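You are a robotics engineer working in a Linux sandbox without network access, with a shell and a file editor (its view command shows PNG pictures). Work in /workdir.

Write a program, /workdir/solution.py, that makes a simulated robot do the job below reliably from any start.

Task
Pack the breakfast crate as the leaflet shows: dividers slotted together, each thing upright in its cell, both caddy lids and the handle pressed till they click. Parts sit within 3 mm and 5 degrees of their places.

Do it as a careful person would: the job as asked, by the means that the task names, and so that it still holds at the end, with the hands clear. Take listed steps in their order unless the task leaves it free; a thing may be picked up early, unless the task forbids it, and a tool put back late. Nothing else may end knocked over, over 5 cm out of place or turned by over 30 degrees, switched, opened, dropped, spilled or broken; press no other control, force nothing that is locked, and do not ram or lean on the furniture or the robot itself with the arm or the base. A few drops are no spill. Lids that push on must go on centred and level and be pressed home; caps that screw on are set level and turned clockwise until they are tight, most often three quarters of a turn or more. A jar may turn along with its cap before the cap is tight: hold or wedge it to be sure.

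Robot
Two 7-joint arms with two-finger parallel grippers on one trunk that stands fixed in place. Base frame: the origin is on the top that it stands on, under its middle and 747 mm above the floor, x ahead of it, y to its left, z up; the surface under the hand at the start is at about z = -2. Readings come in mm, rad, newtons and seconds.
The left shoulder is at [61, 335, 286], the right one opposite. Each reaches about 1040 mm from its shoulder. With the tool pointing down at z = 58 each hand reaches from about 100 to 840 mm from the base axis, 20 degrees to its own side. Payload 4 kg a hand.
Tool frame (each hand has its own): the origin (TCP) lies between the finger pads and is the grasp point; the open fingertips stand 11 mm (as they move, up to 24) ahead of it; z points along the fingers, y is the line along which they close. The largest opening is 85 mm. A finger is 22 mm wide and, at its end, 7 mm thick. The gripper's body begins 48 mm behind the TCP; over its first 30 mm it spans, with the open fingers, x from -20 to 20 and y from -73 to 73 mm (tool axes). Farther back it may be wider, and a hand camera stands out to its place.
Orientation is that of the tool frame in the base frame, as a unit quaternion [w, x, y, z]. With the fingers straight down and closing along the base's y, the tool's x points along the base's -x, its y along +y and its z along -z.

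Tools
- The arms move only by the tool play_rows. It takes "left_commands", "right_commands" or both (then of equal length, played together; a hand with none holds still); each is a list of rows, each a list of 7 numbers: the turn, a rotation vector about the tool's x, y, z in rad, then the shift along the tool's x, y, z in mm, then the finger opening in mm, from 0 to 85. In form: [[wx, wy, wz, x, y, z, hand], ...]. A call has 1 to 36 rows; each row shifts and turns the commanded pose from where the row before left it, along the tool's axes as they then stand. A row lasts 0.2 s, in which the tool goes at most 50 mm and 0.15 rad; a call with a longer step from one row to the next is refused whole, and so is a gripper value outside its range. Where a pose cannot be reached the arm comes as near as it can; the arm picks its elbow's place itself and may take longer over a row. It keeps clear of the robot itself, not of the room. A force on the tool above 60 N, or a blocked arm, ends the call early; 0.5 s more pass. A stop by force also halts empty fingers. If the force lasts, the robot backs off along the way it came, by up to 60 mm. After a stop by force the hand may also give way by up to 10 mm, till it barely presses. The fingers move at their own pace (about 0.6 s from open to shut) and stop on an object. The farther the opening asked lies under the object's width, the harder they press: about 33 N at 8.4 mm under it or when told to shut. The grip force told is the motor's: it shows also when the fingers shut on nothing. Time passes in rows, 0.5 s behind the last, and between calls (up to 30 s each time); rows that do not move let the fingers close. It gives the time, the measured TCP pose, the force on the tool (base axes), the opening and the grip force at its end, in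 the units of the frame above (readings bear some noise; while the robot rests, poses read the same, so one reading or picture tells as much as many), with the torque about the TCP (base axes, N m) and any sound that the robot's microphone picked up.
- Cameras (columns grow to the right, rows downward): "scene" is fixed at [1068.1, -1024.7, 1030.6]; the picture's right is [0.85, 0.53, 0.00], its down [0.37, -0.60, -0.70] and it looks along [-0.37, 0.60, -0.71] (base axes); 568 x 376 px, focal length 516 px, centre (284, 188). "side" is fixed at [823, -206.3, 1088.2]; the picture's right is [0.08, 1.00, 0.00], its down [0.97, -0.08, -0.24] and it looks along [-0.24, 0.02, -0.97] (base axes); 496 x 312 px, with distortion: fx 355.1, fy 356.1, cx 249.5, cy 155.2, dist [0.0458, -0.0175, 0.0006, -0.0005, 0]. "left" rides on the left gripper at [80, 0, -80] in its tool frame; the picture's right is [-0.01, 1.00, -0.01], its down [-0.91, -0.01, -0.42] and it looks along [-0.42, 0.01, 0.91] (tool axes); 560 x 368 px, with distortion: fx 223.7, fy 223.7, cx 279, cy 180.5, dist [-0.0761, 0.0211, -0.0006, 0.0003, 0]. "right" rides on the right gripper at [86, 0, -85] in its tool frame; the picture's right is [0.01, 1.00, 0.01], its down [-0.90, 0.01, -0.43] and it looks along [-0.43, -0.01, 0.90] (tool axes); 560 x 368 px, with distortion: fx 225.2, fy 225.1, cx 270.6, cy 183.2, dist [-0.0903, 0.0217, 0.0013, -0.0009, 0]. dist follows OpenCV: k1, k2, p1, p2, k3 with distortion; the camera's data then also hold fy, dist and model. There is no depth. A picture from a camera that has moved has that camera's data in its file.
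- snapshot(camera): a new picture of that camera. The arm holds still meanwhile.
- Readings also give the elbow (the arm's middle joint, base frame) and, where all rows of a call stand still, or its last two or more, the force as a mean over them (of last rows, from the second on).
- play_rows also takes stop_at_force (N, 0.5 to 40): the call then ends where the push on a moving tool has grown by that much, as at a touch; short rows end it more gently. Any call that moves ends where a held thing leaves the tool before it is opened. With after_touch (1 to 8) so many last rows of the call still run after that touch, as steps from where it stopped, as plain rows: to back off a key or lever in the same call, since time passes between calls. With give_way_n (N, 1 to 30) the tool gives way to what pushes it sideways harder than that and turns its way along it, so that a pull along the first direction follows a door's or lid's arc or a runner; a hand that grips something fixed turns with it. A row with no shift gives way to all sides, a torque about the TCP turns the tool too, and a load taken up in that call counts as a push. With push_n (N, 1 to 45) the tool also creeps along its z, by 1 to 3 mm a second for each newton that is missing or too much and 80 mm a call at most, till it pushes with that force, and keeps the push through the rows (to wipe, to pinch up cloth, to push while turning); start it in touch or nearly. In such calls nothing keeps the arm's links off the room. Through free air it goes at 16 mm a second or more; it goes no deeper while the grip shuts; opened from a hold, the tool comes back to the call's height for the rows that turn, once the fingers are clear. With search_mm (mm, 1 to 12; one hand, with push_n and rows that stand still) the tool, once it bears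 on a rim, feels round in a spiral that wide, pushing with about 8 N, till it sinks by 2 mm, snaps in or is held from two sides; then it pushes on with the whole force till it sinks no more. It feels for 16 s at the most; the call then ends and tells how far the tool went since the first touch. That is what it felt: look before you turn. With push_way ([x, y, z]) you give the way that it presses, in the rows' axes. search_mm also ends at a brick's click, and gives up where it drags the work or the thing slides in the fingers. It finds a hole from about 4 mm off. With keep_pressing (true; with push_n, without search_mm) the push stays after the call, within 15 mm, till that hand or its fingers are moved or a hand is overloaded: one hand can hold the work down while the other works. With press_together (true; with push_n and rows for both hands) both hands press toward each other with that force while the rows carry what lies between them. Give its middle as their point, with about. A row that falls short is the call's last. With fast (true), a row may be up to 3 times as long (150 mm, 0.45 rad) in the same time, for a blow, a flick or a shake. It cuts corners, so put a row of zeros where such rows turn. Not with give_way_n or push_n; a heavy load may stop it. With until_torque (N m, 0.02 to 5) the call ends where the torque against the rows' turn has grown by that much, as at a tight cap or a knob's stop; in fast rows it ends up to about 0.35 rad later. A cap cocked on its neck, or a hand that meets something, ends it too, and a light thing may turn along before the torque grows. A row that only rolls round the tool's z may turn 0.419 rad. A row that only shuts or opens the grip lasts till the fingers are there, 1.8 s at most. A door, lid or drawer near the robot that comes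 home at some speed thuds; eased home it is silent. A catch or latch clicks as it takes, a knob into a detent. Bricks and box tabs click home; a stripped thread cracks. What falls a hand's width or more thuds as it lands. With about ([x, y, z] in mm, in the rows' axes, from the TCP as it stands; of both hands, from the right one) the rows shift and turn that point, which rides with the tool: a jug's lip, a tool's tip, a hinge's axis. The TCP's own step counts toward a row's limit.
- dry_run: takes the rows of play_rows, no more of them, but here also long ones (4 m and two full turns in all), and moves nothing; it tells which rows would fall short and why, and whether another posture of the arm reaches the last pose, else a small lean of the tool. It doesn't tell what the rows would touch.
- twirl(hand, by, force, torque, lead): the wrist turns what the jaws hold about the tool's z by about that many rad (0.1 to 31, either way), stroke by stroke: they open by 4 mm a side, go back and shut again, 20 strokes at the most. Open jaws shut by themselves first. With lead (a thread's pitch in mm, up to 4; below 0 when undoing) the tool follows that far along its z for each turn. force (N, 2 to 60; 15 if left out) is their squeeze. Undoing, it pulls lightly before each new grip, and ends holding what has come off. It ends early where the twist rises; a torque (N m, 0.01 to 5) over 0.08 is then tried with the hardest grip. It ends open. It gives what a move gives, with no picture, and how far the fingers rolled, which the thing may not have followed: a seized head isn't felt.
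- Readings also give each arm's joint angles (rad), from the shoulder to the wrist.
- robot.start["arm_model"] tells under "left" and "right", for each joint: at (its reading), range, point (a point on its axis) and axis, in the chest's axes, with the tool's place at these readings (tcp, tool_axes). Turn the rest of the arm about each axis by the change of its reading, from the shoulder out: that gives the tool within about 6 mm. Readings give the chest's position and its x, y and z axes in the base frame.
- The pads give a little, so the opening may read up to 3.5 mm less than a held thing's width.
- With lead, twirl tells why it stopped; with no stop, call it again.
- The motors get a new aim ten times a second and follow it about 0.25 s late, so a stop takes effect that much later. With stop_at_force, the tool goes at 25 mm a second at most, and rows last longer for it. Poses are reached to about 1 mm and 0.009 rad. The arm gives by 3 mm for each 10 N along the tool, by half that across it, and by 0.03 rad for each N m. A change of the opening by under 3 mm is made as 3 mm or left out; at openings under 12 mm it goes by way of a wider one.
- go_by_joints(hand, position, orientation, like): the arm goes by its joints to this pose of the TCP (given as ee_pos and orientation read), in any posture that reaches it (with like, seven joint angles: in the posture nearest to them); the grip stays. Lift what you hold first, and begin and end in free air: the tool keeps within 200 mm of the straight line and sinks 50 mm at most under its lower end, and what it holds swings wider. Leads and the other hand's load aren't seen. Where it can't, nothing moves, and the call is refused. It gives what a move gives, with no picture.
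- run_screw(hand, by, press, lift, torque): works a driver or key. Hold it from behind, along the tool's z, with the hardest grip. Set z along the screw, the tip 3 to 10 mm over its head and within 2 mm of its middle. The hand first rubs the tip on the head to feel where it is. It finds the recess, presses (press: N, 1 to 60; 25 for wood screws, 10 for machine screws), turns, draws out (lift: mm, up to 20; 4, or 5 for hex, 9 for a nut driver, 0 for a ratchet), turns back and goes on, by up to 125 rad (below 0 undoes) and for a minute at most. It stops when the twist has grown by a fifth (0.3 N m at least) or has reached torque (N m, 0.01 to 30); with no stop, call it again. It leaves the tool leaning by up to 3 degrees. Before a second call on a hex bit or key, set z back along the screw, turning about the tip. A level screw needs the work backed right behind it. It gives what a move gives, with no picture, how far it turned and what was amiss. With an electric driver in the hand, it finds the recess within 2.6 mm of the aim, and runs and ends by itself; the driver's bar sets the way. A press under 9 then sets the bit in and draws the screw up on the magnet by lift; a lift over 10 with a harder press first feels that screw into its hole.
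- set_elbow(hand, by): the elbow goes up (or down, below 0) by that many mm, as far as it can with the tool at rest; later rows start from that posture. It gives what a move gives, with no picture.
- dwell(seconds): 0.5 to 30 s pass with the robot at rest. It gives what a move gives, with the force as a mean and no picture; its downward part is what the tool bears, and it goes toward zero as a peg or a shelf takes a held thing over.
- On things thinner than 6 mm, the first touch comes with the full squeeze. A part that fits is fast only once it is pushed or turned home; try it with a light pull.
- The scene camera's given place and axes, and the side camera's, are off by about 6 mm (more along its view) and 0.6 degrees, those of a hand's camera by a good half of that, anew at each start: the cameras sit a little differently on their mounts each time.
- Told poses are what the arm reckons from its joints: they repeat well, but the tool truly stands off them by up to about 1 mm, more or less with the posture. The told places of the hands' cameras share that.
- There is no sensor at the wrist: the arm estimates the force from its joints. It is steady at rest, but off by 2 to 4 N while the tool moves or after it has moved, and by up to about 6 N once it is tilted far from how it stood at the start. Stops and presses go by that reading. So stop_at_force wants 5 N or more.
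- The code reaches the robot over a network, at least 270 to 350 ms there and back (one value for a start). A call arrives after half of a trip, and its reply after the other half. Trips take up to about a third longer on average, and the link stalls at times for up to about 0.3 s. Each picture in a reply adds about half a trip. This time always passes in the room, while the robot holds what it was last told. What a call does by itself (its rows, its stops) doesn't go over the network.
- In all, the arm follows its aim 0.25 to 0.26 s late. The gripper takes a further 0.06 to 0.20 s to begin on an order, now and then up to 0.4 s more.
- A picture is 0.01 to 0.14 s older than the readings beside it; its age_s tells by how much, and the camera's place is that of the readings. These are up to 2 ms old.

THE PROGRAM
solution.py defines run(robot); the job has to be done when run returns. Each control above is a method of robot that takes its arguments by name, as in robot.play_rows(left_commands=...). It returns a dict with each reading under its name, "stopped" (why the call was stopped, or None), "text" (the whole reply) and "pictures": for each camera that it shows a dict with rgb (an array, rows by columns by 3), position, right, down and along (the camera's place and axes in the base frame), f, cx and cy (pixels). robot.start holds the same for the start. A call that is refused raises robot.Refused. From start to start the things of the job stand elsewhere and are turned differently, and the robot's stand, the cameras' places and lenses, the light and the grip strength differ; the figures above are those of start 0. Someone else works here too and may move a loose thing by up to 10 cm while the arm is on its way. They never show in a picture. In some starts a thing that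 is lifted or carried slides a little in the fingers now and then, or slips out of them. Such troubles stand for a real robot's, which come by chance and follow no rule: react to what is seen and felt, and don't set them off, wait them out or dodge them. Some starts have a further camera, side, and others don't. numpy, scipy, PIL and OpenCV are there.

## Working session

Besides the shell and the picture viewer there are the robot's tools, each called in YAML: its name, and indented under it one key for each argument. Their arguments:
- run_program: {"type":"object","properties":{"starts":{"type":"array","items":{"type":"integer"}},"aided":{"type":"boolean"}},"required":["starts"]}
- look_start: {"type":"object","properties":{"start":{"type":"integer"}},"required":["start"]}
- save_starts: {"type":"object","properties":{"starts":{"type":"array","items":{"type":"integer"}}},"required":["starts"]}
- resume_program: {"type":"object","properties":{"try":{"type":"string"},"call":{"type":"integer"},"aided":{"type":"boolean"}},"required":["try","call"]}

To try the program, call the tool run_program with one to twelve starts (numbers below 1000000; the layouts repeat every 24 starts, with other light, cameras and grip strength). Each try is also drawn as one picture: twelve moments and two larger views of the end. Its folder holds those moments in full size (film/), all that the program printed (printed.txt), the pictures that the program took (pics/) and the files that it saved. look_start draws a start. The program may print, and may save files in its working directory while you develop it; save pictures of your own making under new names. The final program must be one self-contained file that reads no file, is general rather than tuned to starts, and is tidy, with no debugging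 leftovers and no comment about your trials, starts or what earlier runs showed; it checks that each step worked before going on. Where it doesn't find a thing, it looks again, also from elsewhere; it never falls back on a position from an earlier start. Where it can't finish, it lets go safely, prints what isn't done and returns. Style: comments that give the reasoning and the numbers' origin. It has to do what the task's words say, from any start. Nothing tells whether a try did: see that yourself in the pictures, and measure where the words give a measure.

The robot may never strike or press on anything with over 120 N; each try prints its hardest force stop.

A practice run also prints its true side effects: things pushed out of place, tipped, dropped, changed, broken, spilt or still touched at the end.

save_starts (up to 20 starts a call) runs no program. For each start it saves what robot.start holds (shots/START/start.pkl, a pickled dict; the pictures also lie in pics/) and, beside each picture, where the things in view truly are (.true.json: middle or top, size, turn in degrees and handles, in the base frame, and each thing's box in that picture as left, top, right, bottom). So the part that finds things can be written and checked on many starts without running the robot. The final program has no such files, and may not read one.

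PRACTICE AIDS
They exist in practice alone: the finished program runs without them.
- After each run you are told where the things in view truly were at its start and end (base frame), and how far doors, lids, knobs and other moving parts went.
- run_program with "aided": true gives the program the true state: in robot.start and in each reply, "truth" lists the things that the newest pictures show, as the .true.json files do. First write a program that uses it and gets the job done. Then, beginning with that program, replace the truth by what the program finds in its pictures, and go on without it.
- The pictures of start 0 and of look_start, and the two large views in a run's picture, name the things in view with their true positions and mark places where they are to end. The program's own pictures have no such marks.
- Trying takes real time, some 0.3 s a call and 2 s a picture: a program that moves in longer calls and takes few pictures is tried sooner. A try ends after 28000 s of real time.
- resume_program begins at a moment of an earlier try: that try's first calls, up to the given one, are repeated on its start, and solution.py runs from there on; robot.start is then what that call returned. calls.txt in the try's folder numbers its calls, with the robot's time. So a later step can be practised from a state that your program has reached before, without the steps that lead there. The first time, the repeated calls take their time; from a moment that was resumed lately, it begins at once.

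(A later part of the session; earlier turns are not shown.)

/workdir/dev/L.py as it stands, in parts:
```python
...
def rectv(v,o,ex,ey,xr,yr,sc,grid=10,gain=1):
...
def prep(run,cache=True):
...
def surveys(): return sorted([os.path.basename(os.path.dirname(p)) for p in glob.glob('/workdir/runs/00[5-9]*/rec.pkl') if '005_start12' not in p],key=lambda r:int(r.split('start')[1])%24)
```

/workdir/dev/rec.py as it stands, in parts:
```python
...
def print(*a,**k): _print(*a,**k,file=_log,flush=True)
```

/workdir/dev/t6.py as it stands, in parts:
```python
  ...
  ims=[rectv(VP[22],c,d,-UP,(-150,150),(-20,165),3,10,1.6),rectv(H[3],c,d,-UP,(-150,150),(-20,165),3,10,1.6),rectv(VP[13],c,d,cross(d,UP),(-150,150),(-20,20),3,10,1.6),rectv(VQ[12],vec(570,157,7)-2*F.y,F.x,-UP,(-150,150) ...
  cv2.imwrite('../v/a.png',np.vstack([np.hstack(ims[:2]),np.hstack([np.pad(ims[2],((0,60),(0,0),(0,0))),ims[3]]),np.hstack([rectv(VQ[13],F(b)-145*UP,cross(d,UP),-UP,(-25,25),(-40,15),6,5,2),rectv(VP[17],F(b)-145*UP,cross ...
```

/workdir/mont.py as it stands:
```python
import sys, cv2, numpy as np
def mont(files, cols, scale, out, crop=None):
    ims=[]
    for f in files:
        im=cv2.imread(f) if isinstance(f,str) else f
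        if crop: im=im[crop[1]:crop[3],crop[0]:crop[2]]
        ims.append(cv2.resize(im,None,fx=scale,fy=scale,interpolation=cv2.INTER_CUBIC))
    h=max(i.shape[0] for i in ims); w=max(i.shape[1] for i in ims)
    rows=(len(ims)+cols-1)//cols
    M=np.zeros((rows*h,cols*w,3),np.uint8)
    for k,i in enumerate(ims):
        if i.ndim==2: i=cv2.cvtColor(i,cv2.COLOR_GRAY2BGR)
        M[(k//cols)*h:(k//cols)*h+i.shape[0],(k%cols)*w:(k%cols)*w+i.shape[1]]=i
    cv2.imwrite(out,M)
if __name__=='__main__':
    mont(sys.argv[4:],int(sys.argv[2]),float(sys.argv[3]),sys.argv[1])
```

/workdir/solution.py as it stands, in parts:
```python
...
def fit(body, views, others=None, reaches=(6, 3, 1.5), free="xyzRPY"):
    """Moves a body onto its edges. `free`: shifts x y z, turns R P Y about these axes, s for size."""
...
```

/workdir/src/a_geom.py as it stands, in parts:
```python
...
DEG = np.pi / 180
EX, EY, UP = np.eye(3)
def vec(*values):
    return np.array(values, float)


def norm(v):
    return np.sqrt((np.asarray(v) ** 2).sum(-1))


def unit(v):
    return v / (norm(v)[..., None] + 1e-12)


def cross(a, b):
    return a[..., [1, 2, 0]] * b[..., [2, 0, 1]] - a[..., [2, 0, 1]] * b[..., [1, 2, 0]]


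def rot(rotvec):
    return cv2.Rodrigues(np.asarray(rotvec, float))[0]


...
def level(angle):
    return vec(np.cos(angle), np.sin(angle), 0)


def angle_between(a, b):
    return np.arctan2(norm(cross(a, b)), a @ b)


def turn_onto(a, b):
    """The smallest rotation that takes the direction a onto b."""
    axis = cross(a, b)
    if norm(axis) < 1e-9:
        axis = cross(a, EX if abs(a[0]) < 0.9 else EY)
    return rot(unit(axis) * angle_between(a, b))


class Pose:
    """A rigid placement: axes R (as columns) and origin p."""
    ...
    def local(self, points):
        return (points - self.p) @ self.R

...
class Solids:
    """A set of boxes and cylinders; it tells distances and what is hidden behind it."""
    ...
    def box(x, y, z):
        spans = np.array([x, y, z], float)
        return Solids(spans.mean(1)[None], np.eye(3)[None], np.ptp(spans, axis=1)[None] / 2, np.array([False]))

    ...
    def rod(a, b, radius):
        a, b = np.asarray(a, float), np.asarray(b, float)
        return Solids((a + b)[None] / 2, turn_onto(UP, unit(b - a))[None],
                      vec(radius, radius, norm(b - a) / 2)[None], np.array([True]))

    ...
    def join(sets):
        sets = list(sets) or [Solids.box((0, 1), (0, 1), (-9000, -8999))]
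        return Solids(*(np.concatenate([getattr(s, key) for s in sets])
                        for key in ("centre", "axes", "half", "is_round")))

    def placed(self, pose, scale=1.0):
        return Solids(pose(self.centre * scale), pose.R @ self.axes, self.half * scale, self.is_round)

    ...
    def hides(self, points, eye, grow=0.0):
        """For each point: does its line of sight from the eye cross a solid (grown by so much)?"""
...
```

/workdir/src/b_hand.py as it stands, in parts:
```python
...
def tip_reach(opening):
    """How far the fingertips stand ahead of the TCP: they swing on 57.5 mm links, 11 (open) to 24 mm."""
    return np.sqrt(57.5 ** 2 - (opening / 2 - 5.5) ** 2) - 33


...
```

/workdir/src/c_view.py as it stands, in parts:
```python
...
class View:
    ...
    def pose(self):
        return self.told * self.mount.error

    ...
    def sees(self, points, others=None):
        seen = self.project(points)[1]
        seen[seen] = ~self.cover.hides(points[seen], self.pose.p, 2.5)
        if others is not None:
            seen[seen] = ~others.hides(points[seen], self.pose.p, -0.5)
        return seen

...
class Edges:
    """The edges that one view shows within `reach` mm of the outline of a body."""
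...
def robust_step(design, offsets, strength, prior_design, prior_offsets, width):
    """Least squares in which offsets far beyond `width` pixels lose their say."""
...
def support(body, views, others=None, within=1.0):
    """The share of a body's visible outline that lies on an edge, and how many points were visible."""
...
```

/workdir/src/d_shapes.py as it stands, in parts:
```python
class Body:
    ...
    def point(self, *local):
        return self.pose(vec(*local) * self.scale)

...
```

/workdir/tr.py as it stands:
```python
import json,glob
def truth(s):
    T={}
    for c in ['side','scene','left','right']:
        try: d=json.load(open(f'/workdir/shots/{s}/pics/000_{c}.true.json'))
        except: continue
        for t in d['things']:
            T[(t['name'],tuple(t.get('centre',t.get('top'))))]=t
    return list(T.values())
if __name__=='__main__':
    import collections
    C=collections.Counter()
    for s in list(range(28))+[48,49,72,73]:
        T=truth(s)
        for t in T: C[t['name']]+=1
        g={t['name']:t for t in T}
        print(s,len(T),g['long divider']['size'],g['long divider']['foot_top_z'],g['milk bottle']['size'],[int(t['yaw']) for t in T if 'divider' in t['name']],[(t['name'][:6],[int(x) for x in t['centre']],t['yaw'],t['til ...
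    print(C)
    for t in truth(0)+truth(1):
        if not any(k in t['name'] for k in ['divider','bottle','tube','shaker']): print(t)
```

View /workdir/v/a.png

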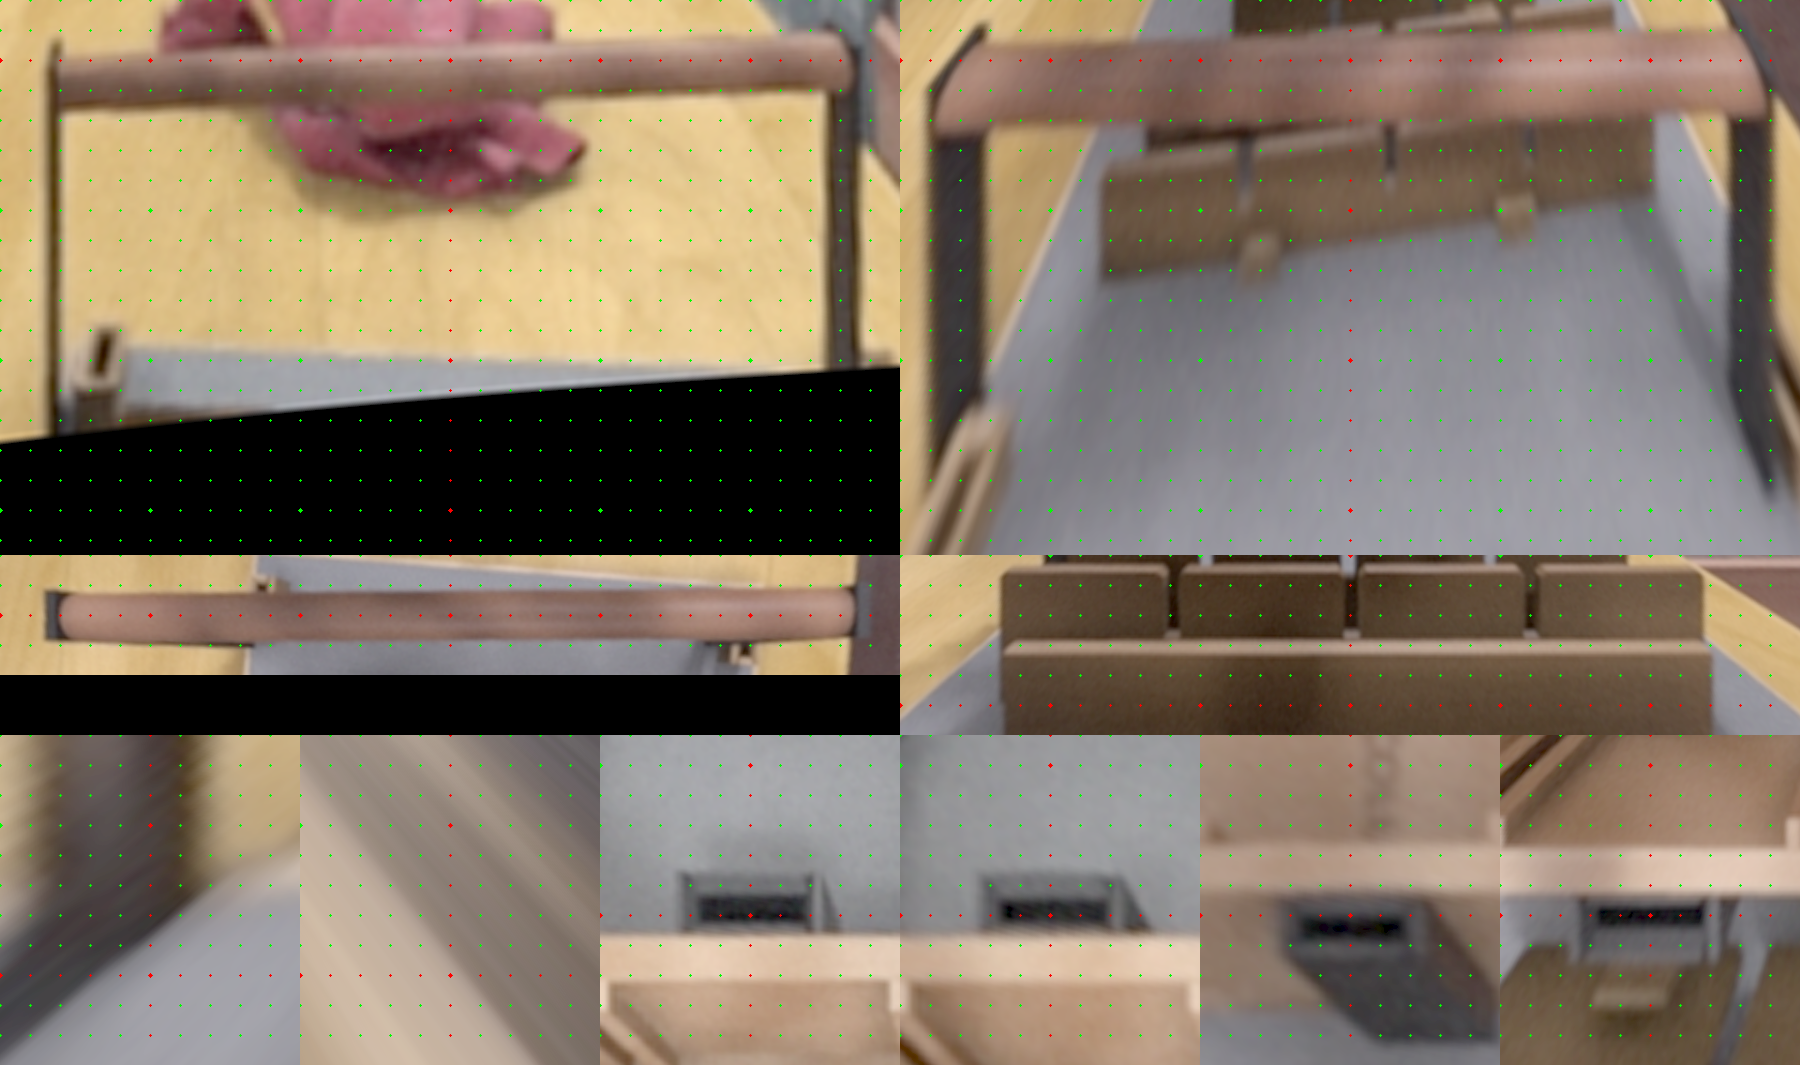

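```bash
cd /workdir/dev && cat > t8.py <<'EOF'
from L import *
ims=[]
for run in surveys():
    crate,H,V,M=prep(run); s=int(run.split('start')[1])
    for t in truth(s):
        if t['tilt']>30 and 'divider' not in t['name']:
            c=vec(*t['centre']); a=level((t['yaw']+90)*DEG)
            if a@(c-crate.point(35,-250,0))<0: a=-a
            a=a*np.sin(t['tilt']*DEG)+UP*np.cos(t['tilt']*DEG)
            C=[v for v in H if v.sees(np.array([c+k*a for k in(-60,0,60)])).all()]
            if not C: continue
            v=min(C,key=lambda v:abs(unit(v.pose.p-c)@a))
            b=unit(cross(a,v.pose.p-c)); k=crate.scale
            im=rectv(v,c-a*t['size'][2]/2,b*k,-a*k,(-35,35),(-125,10),3,10,1.4)
            cv2.putText(im,f"{s} {t['name'][:8]} {unit(v.pose.p-c)@a:.2f}",(2,12),0,.5,(0,0,0),1)
            ims.append(im)
mont(ims,9,1,'../v/a.png'); print(len(ims))
EOF
python t8.py
```

```text
19
```

View /workdir/v/a.png

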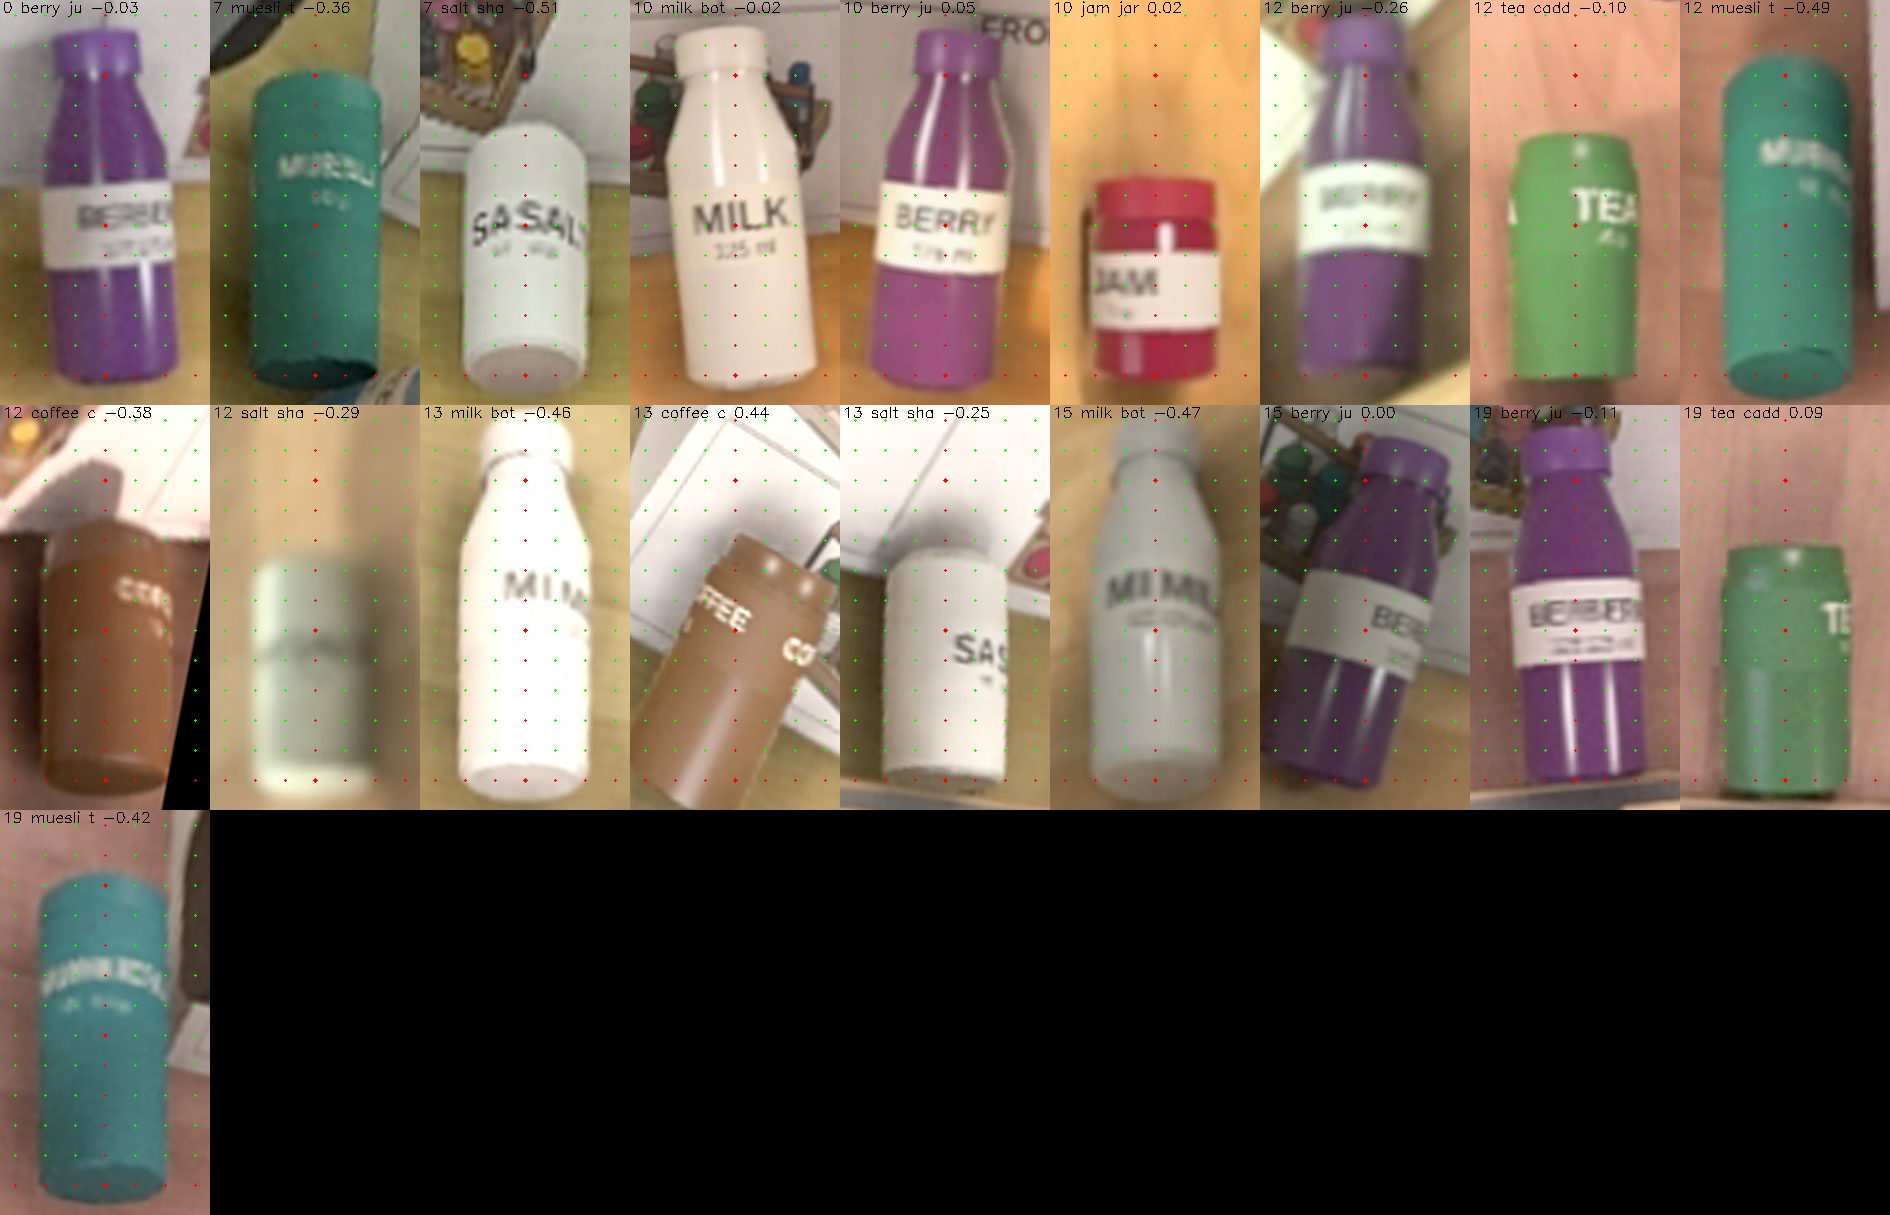

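```bash
cd /workdir && cat > src/d_shapes.py <<'EOF'


# ----------------------------------------------------------------------------------------------
# The parts of the kit. Their measures were read off close pictures; the whole kit comes a few
# percent larger or smaller, and that one factor is measured on the crate.
# ----------------------------------------------------------------------------------------------

def dotted(pieces, pitch, width):
    """Points along straight pieces, each given as (start, end, further numbers): point, direction, numbers."""
    rows = [np.zeros((0, 6 + width))]
    for a, b, first, last in pieces:
        a, b = vec(*a), vec(*b)
        count = max(round(norm(b - a) / pitch), 1)
        ends = np.r_[a, unit(b - a), first], np.r_[b, unit(b - a), last]
        rows.append(np.linspace(*ends, 2 * count + 1)[1::2])
    return np.split(np.concatenate(rows), (3, 6), 1)


class Shape:
    """Solids, sharp edges (start, end and maybe the lighter side) and cones (start, end, their radii)."""

    def __init__(self, solids, lines, cones=(), height=0.0, pitch=5):
        self.solids, self.height = Solids.join(solids), height
        self.lines = dotted([(a, b, *(side or [np.zeros(3)]) * 2) for a, b, *side in lines], pitch, 3)
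        slopes = [(r1 - r0) / norm(vec(*b) - a) for a, b, r0, r1 in cones]
        self.cones = dotted([(a, b, (r0, k), (r1, k)) for (a, b, r0, r1), k in zip(cones, slopes)], pitch, 2)

    def outline(self, eye):
        """Points, tangents and lighter sides of the edges, and of the cones where the sight grazes them."""
        centre, axis, numbers = self.cones
        radius, slope = numbers[:, :1], numbers[:, 1:]
        along = ((eye - centre) * axis).sum(1, keepdims=True)
        facing = eye - centre - along * axis
        cosine = (radius + slope * along) / (norm(facing)[:, None] + 1e-9)
        grazed = np.abs(cosine[:, 0]) < 0.95
        parts = [self.lines]
        for side in (-1, 1):
            out = unit(cosine * facing + side * np.sqrt(np.maximum(1 - cosine ** 2, 0)) * cross(axis, facing))
            parts.append([v[grazed] for v in (centre + radius * out, unit(axis + slope * out), 0 * out)])
        return [np.concatenate(column) for column in zip(*parts)]


class Body:
    """A shape at a place. Its origin is the middle of its underside, its z is up when it stands."""

    def __init__(self, name, shape, pose, scale):
        self.name, self.shape, self.pose, self.scale = name, shape, pose, scale

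    def at(self, pose):
        return Body(self.name, self.shape, pose, self.scale)

    def point(self, *local):
        return self.pose(vec(*local) * self.scale)

    @property
    def height(self):
        return self.shape.height * self.scale

    @property
    def middle(self):
        return self.point(0, 0, self.shape.height / 2)

    @property
    def top(self):
        return self.point(0, 0, self.shape.height)

    @property
    def tilt(self):
        return angle_between(self.pose.z, UP)

    @property
    def solids(self):
        return self.shape.solids.placed(self.pose, self.scale)

    def outline(self, eye):
        eye = self.pose.local(eye) / self.scale
        points, tangents, lighter = self.shape.outline(eye)
        seen = ~self.shape.solids.hides(points, eye, -0.4)
        return self.pose(points[seen] * self.scale), tangents[seen] @ self.pose.R.T, lighter[seen] @ self.pose.R.T


def chain(corners):
    return list(zip(corners, corners[1:]))


def rectangle(x, y, z):
    return chain([(-x, -y, z), (x, -y, z), (x, y, z), (-x, y, z), (-x, -y, z)])


def ring(radius, z, count=24):
    return chain([radius / np.cos(np.pi / count) * level(a) + z * UP for a in np.linspace(0, 2 * np.pi, count + 1)])


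class Lathe(Shape):
    """A round thing, from its profile of (radius, height). `plain` are heights that show its own colour,
    `lettering` is the height of its printed name."""

    def __init__(self, profile, plain, lettering=0.0, rings=()):
        cones = [(z0 * UP, z1 * UP, r0, r1) for (r0, z0), (r1, z1) in chain(profile) if z1 - z0 > 3]
        solids = [Solids.rod(a, b, min(r0, r1)) for a, b, r0, r1 in cones]
        solids += [Solids.rod(a, a + t * (b - a), r0 + t * (r1 - r0))
                   for a, b, r0, r1 in cones if r0 - r1 > 3 for t in (0.2, 0.45, 0.7)]
        lines = [piece for circle in (profile[0], profile[-1], *rings) for piece in ring(*circle)]
        super().__init__(solids, lines, cones, profile[-1][1])
        self.profile, self.plain, self.lettering = np.array(profile), plain, lettering
        self.radius = self.profile[:, 0].max()

    def radius_at(self, z):
        return np.interp(z, self.profile[:, 1], self.profile[:, 0])


BOTTLE = Lathe([(21, 0.5), (21.4, 2), (21.4, 74), (12.3, 101.5), (14, 102), (14, 114)], (12, 30, 82), 56)
TUBE = Lathe([(21.4, 0), (21.5, 92)], (15, 45, 80), 67)
CADDY = Lathe([(21.4, 0), (21.4, 65), (19, 67), (18.8, 77)], (10, 25, 40), 57)
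JAR = Lathe([(21, 0.5), (21.4, 2), (21.4, 49), (19.8, 52), (19.8, 65)], (8, 47, 58), 32, [(21.5, 17), (21.5, 41)])
SHAKER = Lathe([(20.4, 0), (20.4, 69), (19, 72)], (10, 22, 60), 45)
LID = Lathe([(21.5, 0), (21.5, 15)], (8,))

# The crate's frame: x points to its front, away from the leaflet, y to the side where the dividers wait.
FLOOR, RIM, DIVIDER_HEIGHT = 5.0, 38.0, 44.0
BOARD_X, BOARD_Y, BOARD_THICKNESS = (-112, 183), (-403, 403), 9.0
HANDLE_SPAN, HANDLE_BAR = 131.5, 130.0


def crate_shape(inner_x=88.6, inner_y=118.6, wall=7.8):
    outer_x, outer_y = inner_x + wall, inner_y + wall
    solids = [Solids.box((-outer_x, outer_x), (-outer_y, outer_y), (0, FLOOR))]
    lines = rectangle(outer_x, outer_y, 0)
    for s in (-1, 1):
        solids += [Solids.box((s * inner_x, s * outer_x), (-outer_y, outer_y), (0, RIM)),
                   Solids.box((-outer_x, outer_x), (s * inner_y, s * outer_y), (0, RIM))]
        lines += [((s * inner_x, y - 20, RIM), (s * inner_x, y + 20, RIM), s * EX) for y in (-90, -30, 30, 90)]
        lines += [((x - 20, s * inner_y, RIM), (x + 20, s * inner_y, RIM), s * EY) for x in (-60, 0, 60)]
        lines += [((s * outer_x, -outer_y, RIM), (s * outer_x, outer_y, RIM), -EX * (s > 0)),
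                  ((-outer_x, s * outer_y, RIM), (outer_x, s * outer_y, RIM), -s * EY)]
    return Shape(solids, lines, height=RIM)


def divider_shape(half, slots, slot_z):
    """A board on edge, along its x. Its slots run from half its height to the edge at `slot_z`."""
    top = DIVIDER_HEIGHT
    stops = [-half] + [x + k for x in slots for k in (-5, 5)] + [half]
    lines = []
    for y in (-2, 2):
        for z, side in ((0, 0 * EY), (top, -np.sign(y) * EY)):
            ends = stops if z == slot_z else (-half, half)
            lines += [((a, y, z), (b, y, z), side) for a, b in zip(ends[::2], ends[1::2])]
        lines += [((x, y, 3), (x, y, top - 2)) for x in (-half, half)]
    lines += [((x, -1, top), (x, 1, top)) for x in (-half, half)] * 2
    shape = Shape([Solids.box((-half, half), (-2, 2), (0, top))], lines, height=top)
    shape.half, shape.slots, shape.slot_z = half, slots, slot_z
    return shape


def handle_shape():
    solids, lines = [Solids.rod((-HANDLE_SPAN, 0, HANDLE_BAR), (HANDLE_SPAN, 0, HANDLE_BAR), 8)], []
    for x in (-HANDLE_SPAN, HANDLE_SPAN):
        solids.append(Solids.box((x - 1.5, x + 1.5), (-8, 8), (0, HANDLE_BAR + 8)))
        for k in (-1.5, 1.5):
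            lines += [((x + k, y, 25), (x + k, y, HANDLE_BAR)) for y in (-8, 8)]
            lines += [((x + k, -7, HANDLE_BAR + 8), (x + k, 7, HANDLE_BAR + 8))]
    return Shape(solids, lines, [((-122, 0, HANDLE_BAR), (122, 0, HANDLE_BAR), 8, 8)], HANDLE_BAR + 8)


def leaflet_shape(half=196, length=280):
    """A card that leans back at 60 degrees from its lower edge, with its prop behind it."""
    lean = Pose(rot(-30 * DEG * EY))
    corners = lean([(0, -half, 0), (0, half, 0), (0, half, length), (0, -half, length), (0, -half, 0)])
    inward = [unit(lean((0, 0, length / 2)) - (a + b) / 2) for a, b in chain(corners)]
    return Shape([Solids.box((-60, 0), (-half, half), (0, length)).placed(lean),
                  Solids.box((-200, -100), (-half, half), (0, 170))],
                 [(a, b, side) for (a, b), side in zip(chain(corners), inward)], pitch=10)


def pads_shape(opening=85.2):
    w, tip = opening / 2, tip_reach(opening)
    lines = []
    for side in (-1, 1):
        lines += [((-7, side * w, tip), (7, side * w, tip)),
                  ((11, side * (w + 2), tip - 37.5), (11, side * (w + 6), tip - 37.5))]
        lines += [((x, side * y, tip - 4), (x, side * y, tip - 36)) for x, y in ((-11, w), (11, w + 1), (11, w + 6.6))]
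    return Shape([], lines, pitch=1)


CRATE, HANDLE, LEAFLET, PADS = crate_shape(), handle_shape(), leaflet_shape(), pads_shape()
LONG, SHORT = divider_shape(118, (-60, 0, 60), DIVIDER_HEIGHT), divider_shape(88, (-30, 30), 0)
EOF
cd dev && cat >> L.py <<'EOF'
SH={'bottle':BOTTLE,'tube':TUBE,'caddy':CADDY,'jar':JAR,'shaker':SHAKER}
def true_bodies(T,crate):
    out=[]
    for t in T:
        c=vec(*t['centre']); k=t['name'].split()[-1]
        if k=='divider':
            sh=LONG if 'long' in t['name'] else SHORT; R=rot(t['yaw']*DEG*UP)
        else:
            sh=SH[k]; a=level((t['yaw']+90)*DEG)
            if a@(c-crate.point(35,-250,0))<0: a=-a
            R=turn_onto(UP,a*np.sin(t['tilt']*DEG)+UP*np.cos(t['tilt']*DEG))
        out.append(Body(t['name'].split()[0],sh,Pose(R,c-R[:,2]*sh.height*crate.scale/2),crate.scale))
    return out
def start_of(run): return int(run.split('start')[1].split('_')[0])
EOF
cat > t9.py <<'EOF'
from L import *
import collections
res=collections.defaultdict(list)
for run in surveys():
    crate,H,V,M=prep(run); B=true_bodies(truth(start_of(run)),crate)
    o=[]
    for b in B:
        others=Solids.join([x.solids for x in B if x is not b]+[crate.solids]); m=b.middle
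        fit(b,H,others,(6,4,3,2,1.5,1.5)); s=support(b,H,others,1.2)
        o.append(f"{b.name[:4]} {norm(b.middle-m):.1f}/{s[0]:.2f}")
        if isinstance(b.shape,Lathe):
          for v in H:
            e=Edges(b,v,others,2.5)
            if e.count:
                L=b.pose.local(e.points)/b.scale; rad=unit(L*(1,1,0))@b.pose.R.T
                for l,r,g,of,st in zip(L,rad,e.gain,e.offset,e.strength):
                    if st>.5: res[([k for k in SH if SH[k] is b.shape][0],round(l[2],1),round(norm(l[:2]),1))].append((g@r,g@b.pose.z,of))
    print(run,*o)
for sh in SH:
  o=[]
  for k in sorted(res):
    if k[0]!=sh: continue
    A=np.array(res[k]); x=robust_step(A[:,:2],A[:,2],np.ones(len(A)),np.eye(2)*.5,np.zeros(2),1.0)
    o.append(f"({k[2]+x[0]:.1f},{k[1]+x[1]:.1f})")
  print(sh,*o)
EOF
time python t9.py
```

```text
005_start0 long 1.1/0.81 long 2.0/0.56 shor 1.1/0.84 shor 1.2/0.87 shor 1.3/0.87 milk 0.4/0.84 oran 0.8/0.76 berr 1.3/0.62 wate 0.5/0.78 tea 1.0/0.77 mues 1.5/0.87 bisc 1.3/0.88 coff 0.7/0.87 jam 0.7/0.81 salt 3.7/0.71 pepp 5.1/0.64
006_start7 long 0.3/0.78 long 0.8/0.61 shor 0.7/0.89 shor 0.6/0.88 shor 0.6/0.91 milk 0.9/0.87 oran 1.7/0.80 berr 1.4/0.80 wate 1.0/0.85 tea 1.1/0.79 mues 0.5/0.84 bisc 1.4/0.90 coff 1.5/0.83 jam 0.7/0.80 salt 2.7/0.63 pepp 4.8/0.69
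006_start10 long 0.5/0.85 long 0.9/0.65 shor 0.8/0.87 shor 0.4/0.86 shor 0.7/0.88 milk 0.3/0.73 oran 0.5/0.82 berr 0.8/0.63 wate 0.3/0.69 tea 0.8/0.77 mues 1.9/0.93 bisc 1.3/0.89 coff 0.8/0.77 jam 1.4/0.70 salt 4.0/0.69 pepp 4.4/0.71
006_start12 long 1.3/0.78 long 0.7/0.71 shor 0.9/0.85 shor 1.3/0.80 shor 1.0/0.85 milk 0.9/0.78 oran 1.2/0.81 berr 0.8/0.59 wate 1.1/0.81 tea 0.9/0.76 mues 1.1/0.72 bisc 1.1/0.86 coff 0.3/0.65 jam 1.2/0.80 salt 1.0/0.61 pepp 3.0/0.67
006_start13 long 0.7/0.82 long 0.6/0.69 shor 0.6/0.85 shor 0.7/0.89 shor 0.3/0.89 milk 1.3/0.78 oran 0.8/0.82 berr 1.0/0.78 wate 1.0/0.82 tea 1.4/0.78 mues 1.4/0.79 bisc 1.5/0.90 coff 2.9/0.15 jam 0.5/0.81 salt 3.0/0.67 pepp 3.9/0.69
006_start15 long 0.6/0.83 long 0.6/0.71 shor 0.7/0.86 shor 1.1/0.84 shor 0.7/0.79 milk 1.0/0.68 oran 0.7/0.78 berr 2.1/0.23 wate 0.5/0.78 tea 1.6/0.76 mues 1.3/0.87 bisc 1.0/0.84 coff 0.7/0.80 jam 0.8/0.82 salt 4.9/0.63 pepp 2.7/0.71
006_start19 long 0.8/0.81 long 0.8/0.73 shor 1.0/0.83 shor 1.1/0.87 shor 1.2/0.86 milk 0.7/0.84 oran 0.7/0.85 berr 1.5/0.57 wate 0.8/0.75 tea 0.4/0.81 mues 1.3/0.82 bisc 1.7/0.89 coff 1.1/0.80 jam 0.5/0.85 salt 3.5/0.63 pepp 4.9/0.65
bottle (20.6,0.9) (21.1,4.6) (21.2,9.7) (21.3,14.9) (21.3,20.0) (21.4,25.1) (21.4,30.3) (21.6,35.4) (21.8,40.6) (21.7,45.7) (21.7,50.9) (21.7,56.0) (21.5,61.1) (21.4,66.3) (21.4,71.4) (20.8,76.4) (19.1,80.9) (17.3,85.4) (15.7,89.9) (14.3,94.5) (12.8,99.1) (14.8,105.0) (14.6,111.0) (14.2,113.8)
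tube (21.0,0.8) (21.3,2.6) (21.4,7.7) (21.4,12.8) (21.4,17.9) (21.4,23.0) (21.4,28.1) (21.4,33.2) (21.4,38.3) (21.5,43.4) (21.6,48.6) (21.5,53.7) (21.5,58.8) (21.6,63.9) (21.6,69.0) (21.5,74.1) (21.5,79.2) (21.5,84.3) (21.5,89.4) (21.6,91.7)
caddy (20.9,0.1) (20.8,2.5) (20.8,7.5) (20.8,12.5) (20.8,17.5) (20.8,22.5) (20.8,27.5) (21.0,32.5) (21.3,37.5) (21.5,42.5) (21.3,47.5) (21.3,52.5) (21.5,57.5) (21.4,62.5) (19.6,69.5) (19.3,74.5) (19.1,74.5) (18.7,76.6)
jar (20.8,1.9) (21.4,4.6) (21.3,9.8) (21.6,15.1) (21.7,17.0) (21.7,20.3) (21.7,25.5) (21.4,30.7) (20.8,35.9) (21.3,40.9) (21.1,41.2) (21.1,46.4) (20.6,54.2) (20.6,58.5) (20.3,62.8) (20.0,64.5)
shaker (19.6,0.4) (19.8,2.5) (20.0,7.4) (20.1,12.3) (20.3,17.2) (20.0,17.3) (20.2,22.2) (20.3,27.1) (20.4,32.0) (20.3,37.0) (20.3,41.9) (20.4,46.8) (20.5,51.7) (20.3,51.8) (20.2,56.7) (20.0,61.6) (19.8,66.5) (19.6,71.5)
real	0m9.781s
user	0m9.851s
sys	0m0.124s
```

```bash
cd /workdir/dev && cat > t10.py <<'EOF'
from L import *
ims=[]
for run in surveys()[:4]:
    crate,H,V,M=prep(run); B=true_bodies(truth(start_of(run)),crate)
    for b in B:
        if b.name not in('salt','pepper'): continue
        others=Solids.join([x.solids for x in B if x is not b]+[crate.solids]); m=b.middle
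        C=[v for v in H if v.sees(np.array([b.top,b.middle]),others).all()]
        C.sort(key=lambda v:abs(unit(v.pose.p-m)@b.pose.z))
        for v in C[:2]:
            d=unit(m-v.pose.p); r=unit(cross(d,b.pose.z))
            ims.append(rectv(v,b.pose.p,r*b.scale,-b.pose.z*b.scale,(-35,35),(-110,30),3,10,1.4))
        fit(b,H,others,(6,4,3,2,1.5,1.5)); print(run,b.name,b.middle-m,[t['size'] for t in truth(start_of(run)) if b.name in t['name']],crate.scale)
mont(ims,8,1,'../v/a.png')
EOF
python t10.py
```

```text
005_start0 salt [ 0.12  0.43 -3.69] [[41.0, 41.0, 72.0]] 1.000045239074925
005_start0 pepper [ 0.56  1.08 -5.1 ] [[41.0, 41.0, 72.0]] 1.000045239074925
006_start7 salt [ 2.68  0.04 -0.02] [[41.0, 41.0, 73.0]] 1.003933999705191
006_start7 pepper [-1.15  0.11 -4.66] [[41.0, 41.0, 73.0]] 1.003933999705191
006_start10 salt [-0.21  0.21 -3.94] [[41.0, 41.0, 73.0]] 1.0107412210709632
006_start10 pepper [ 0.3   0.4  -4.35] [[41.0, 41.0, 73.0]] 1.0107412210709632
006_start12 salt [0.34 0.67 0.68] [[42.0, 42.0, 75.0]] 1.0296605193440818
006_start12 pepper [ 1.06  0.78 -2.68] [[42.0, 42.0, 75.0]] 1.0296605193440818
```

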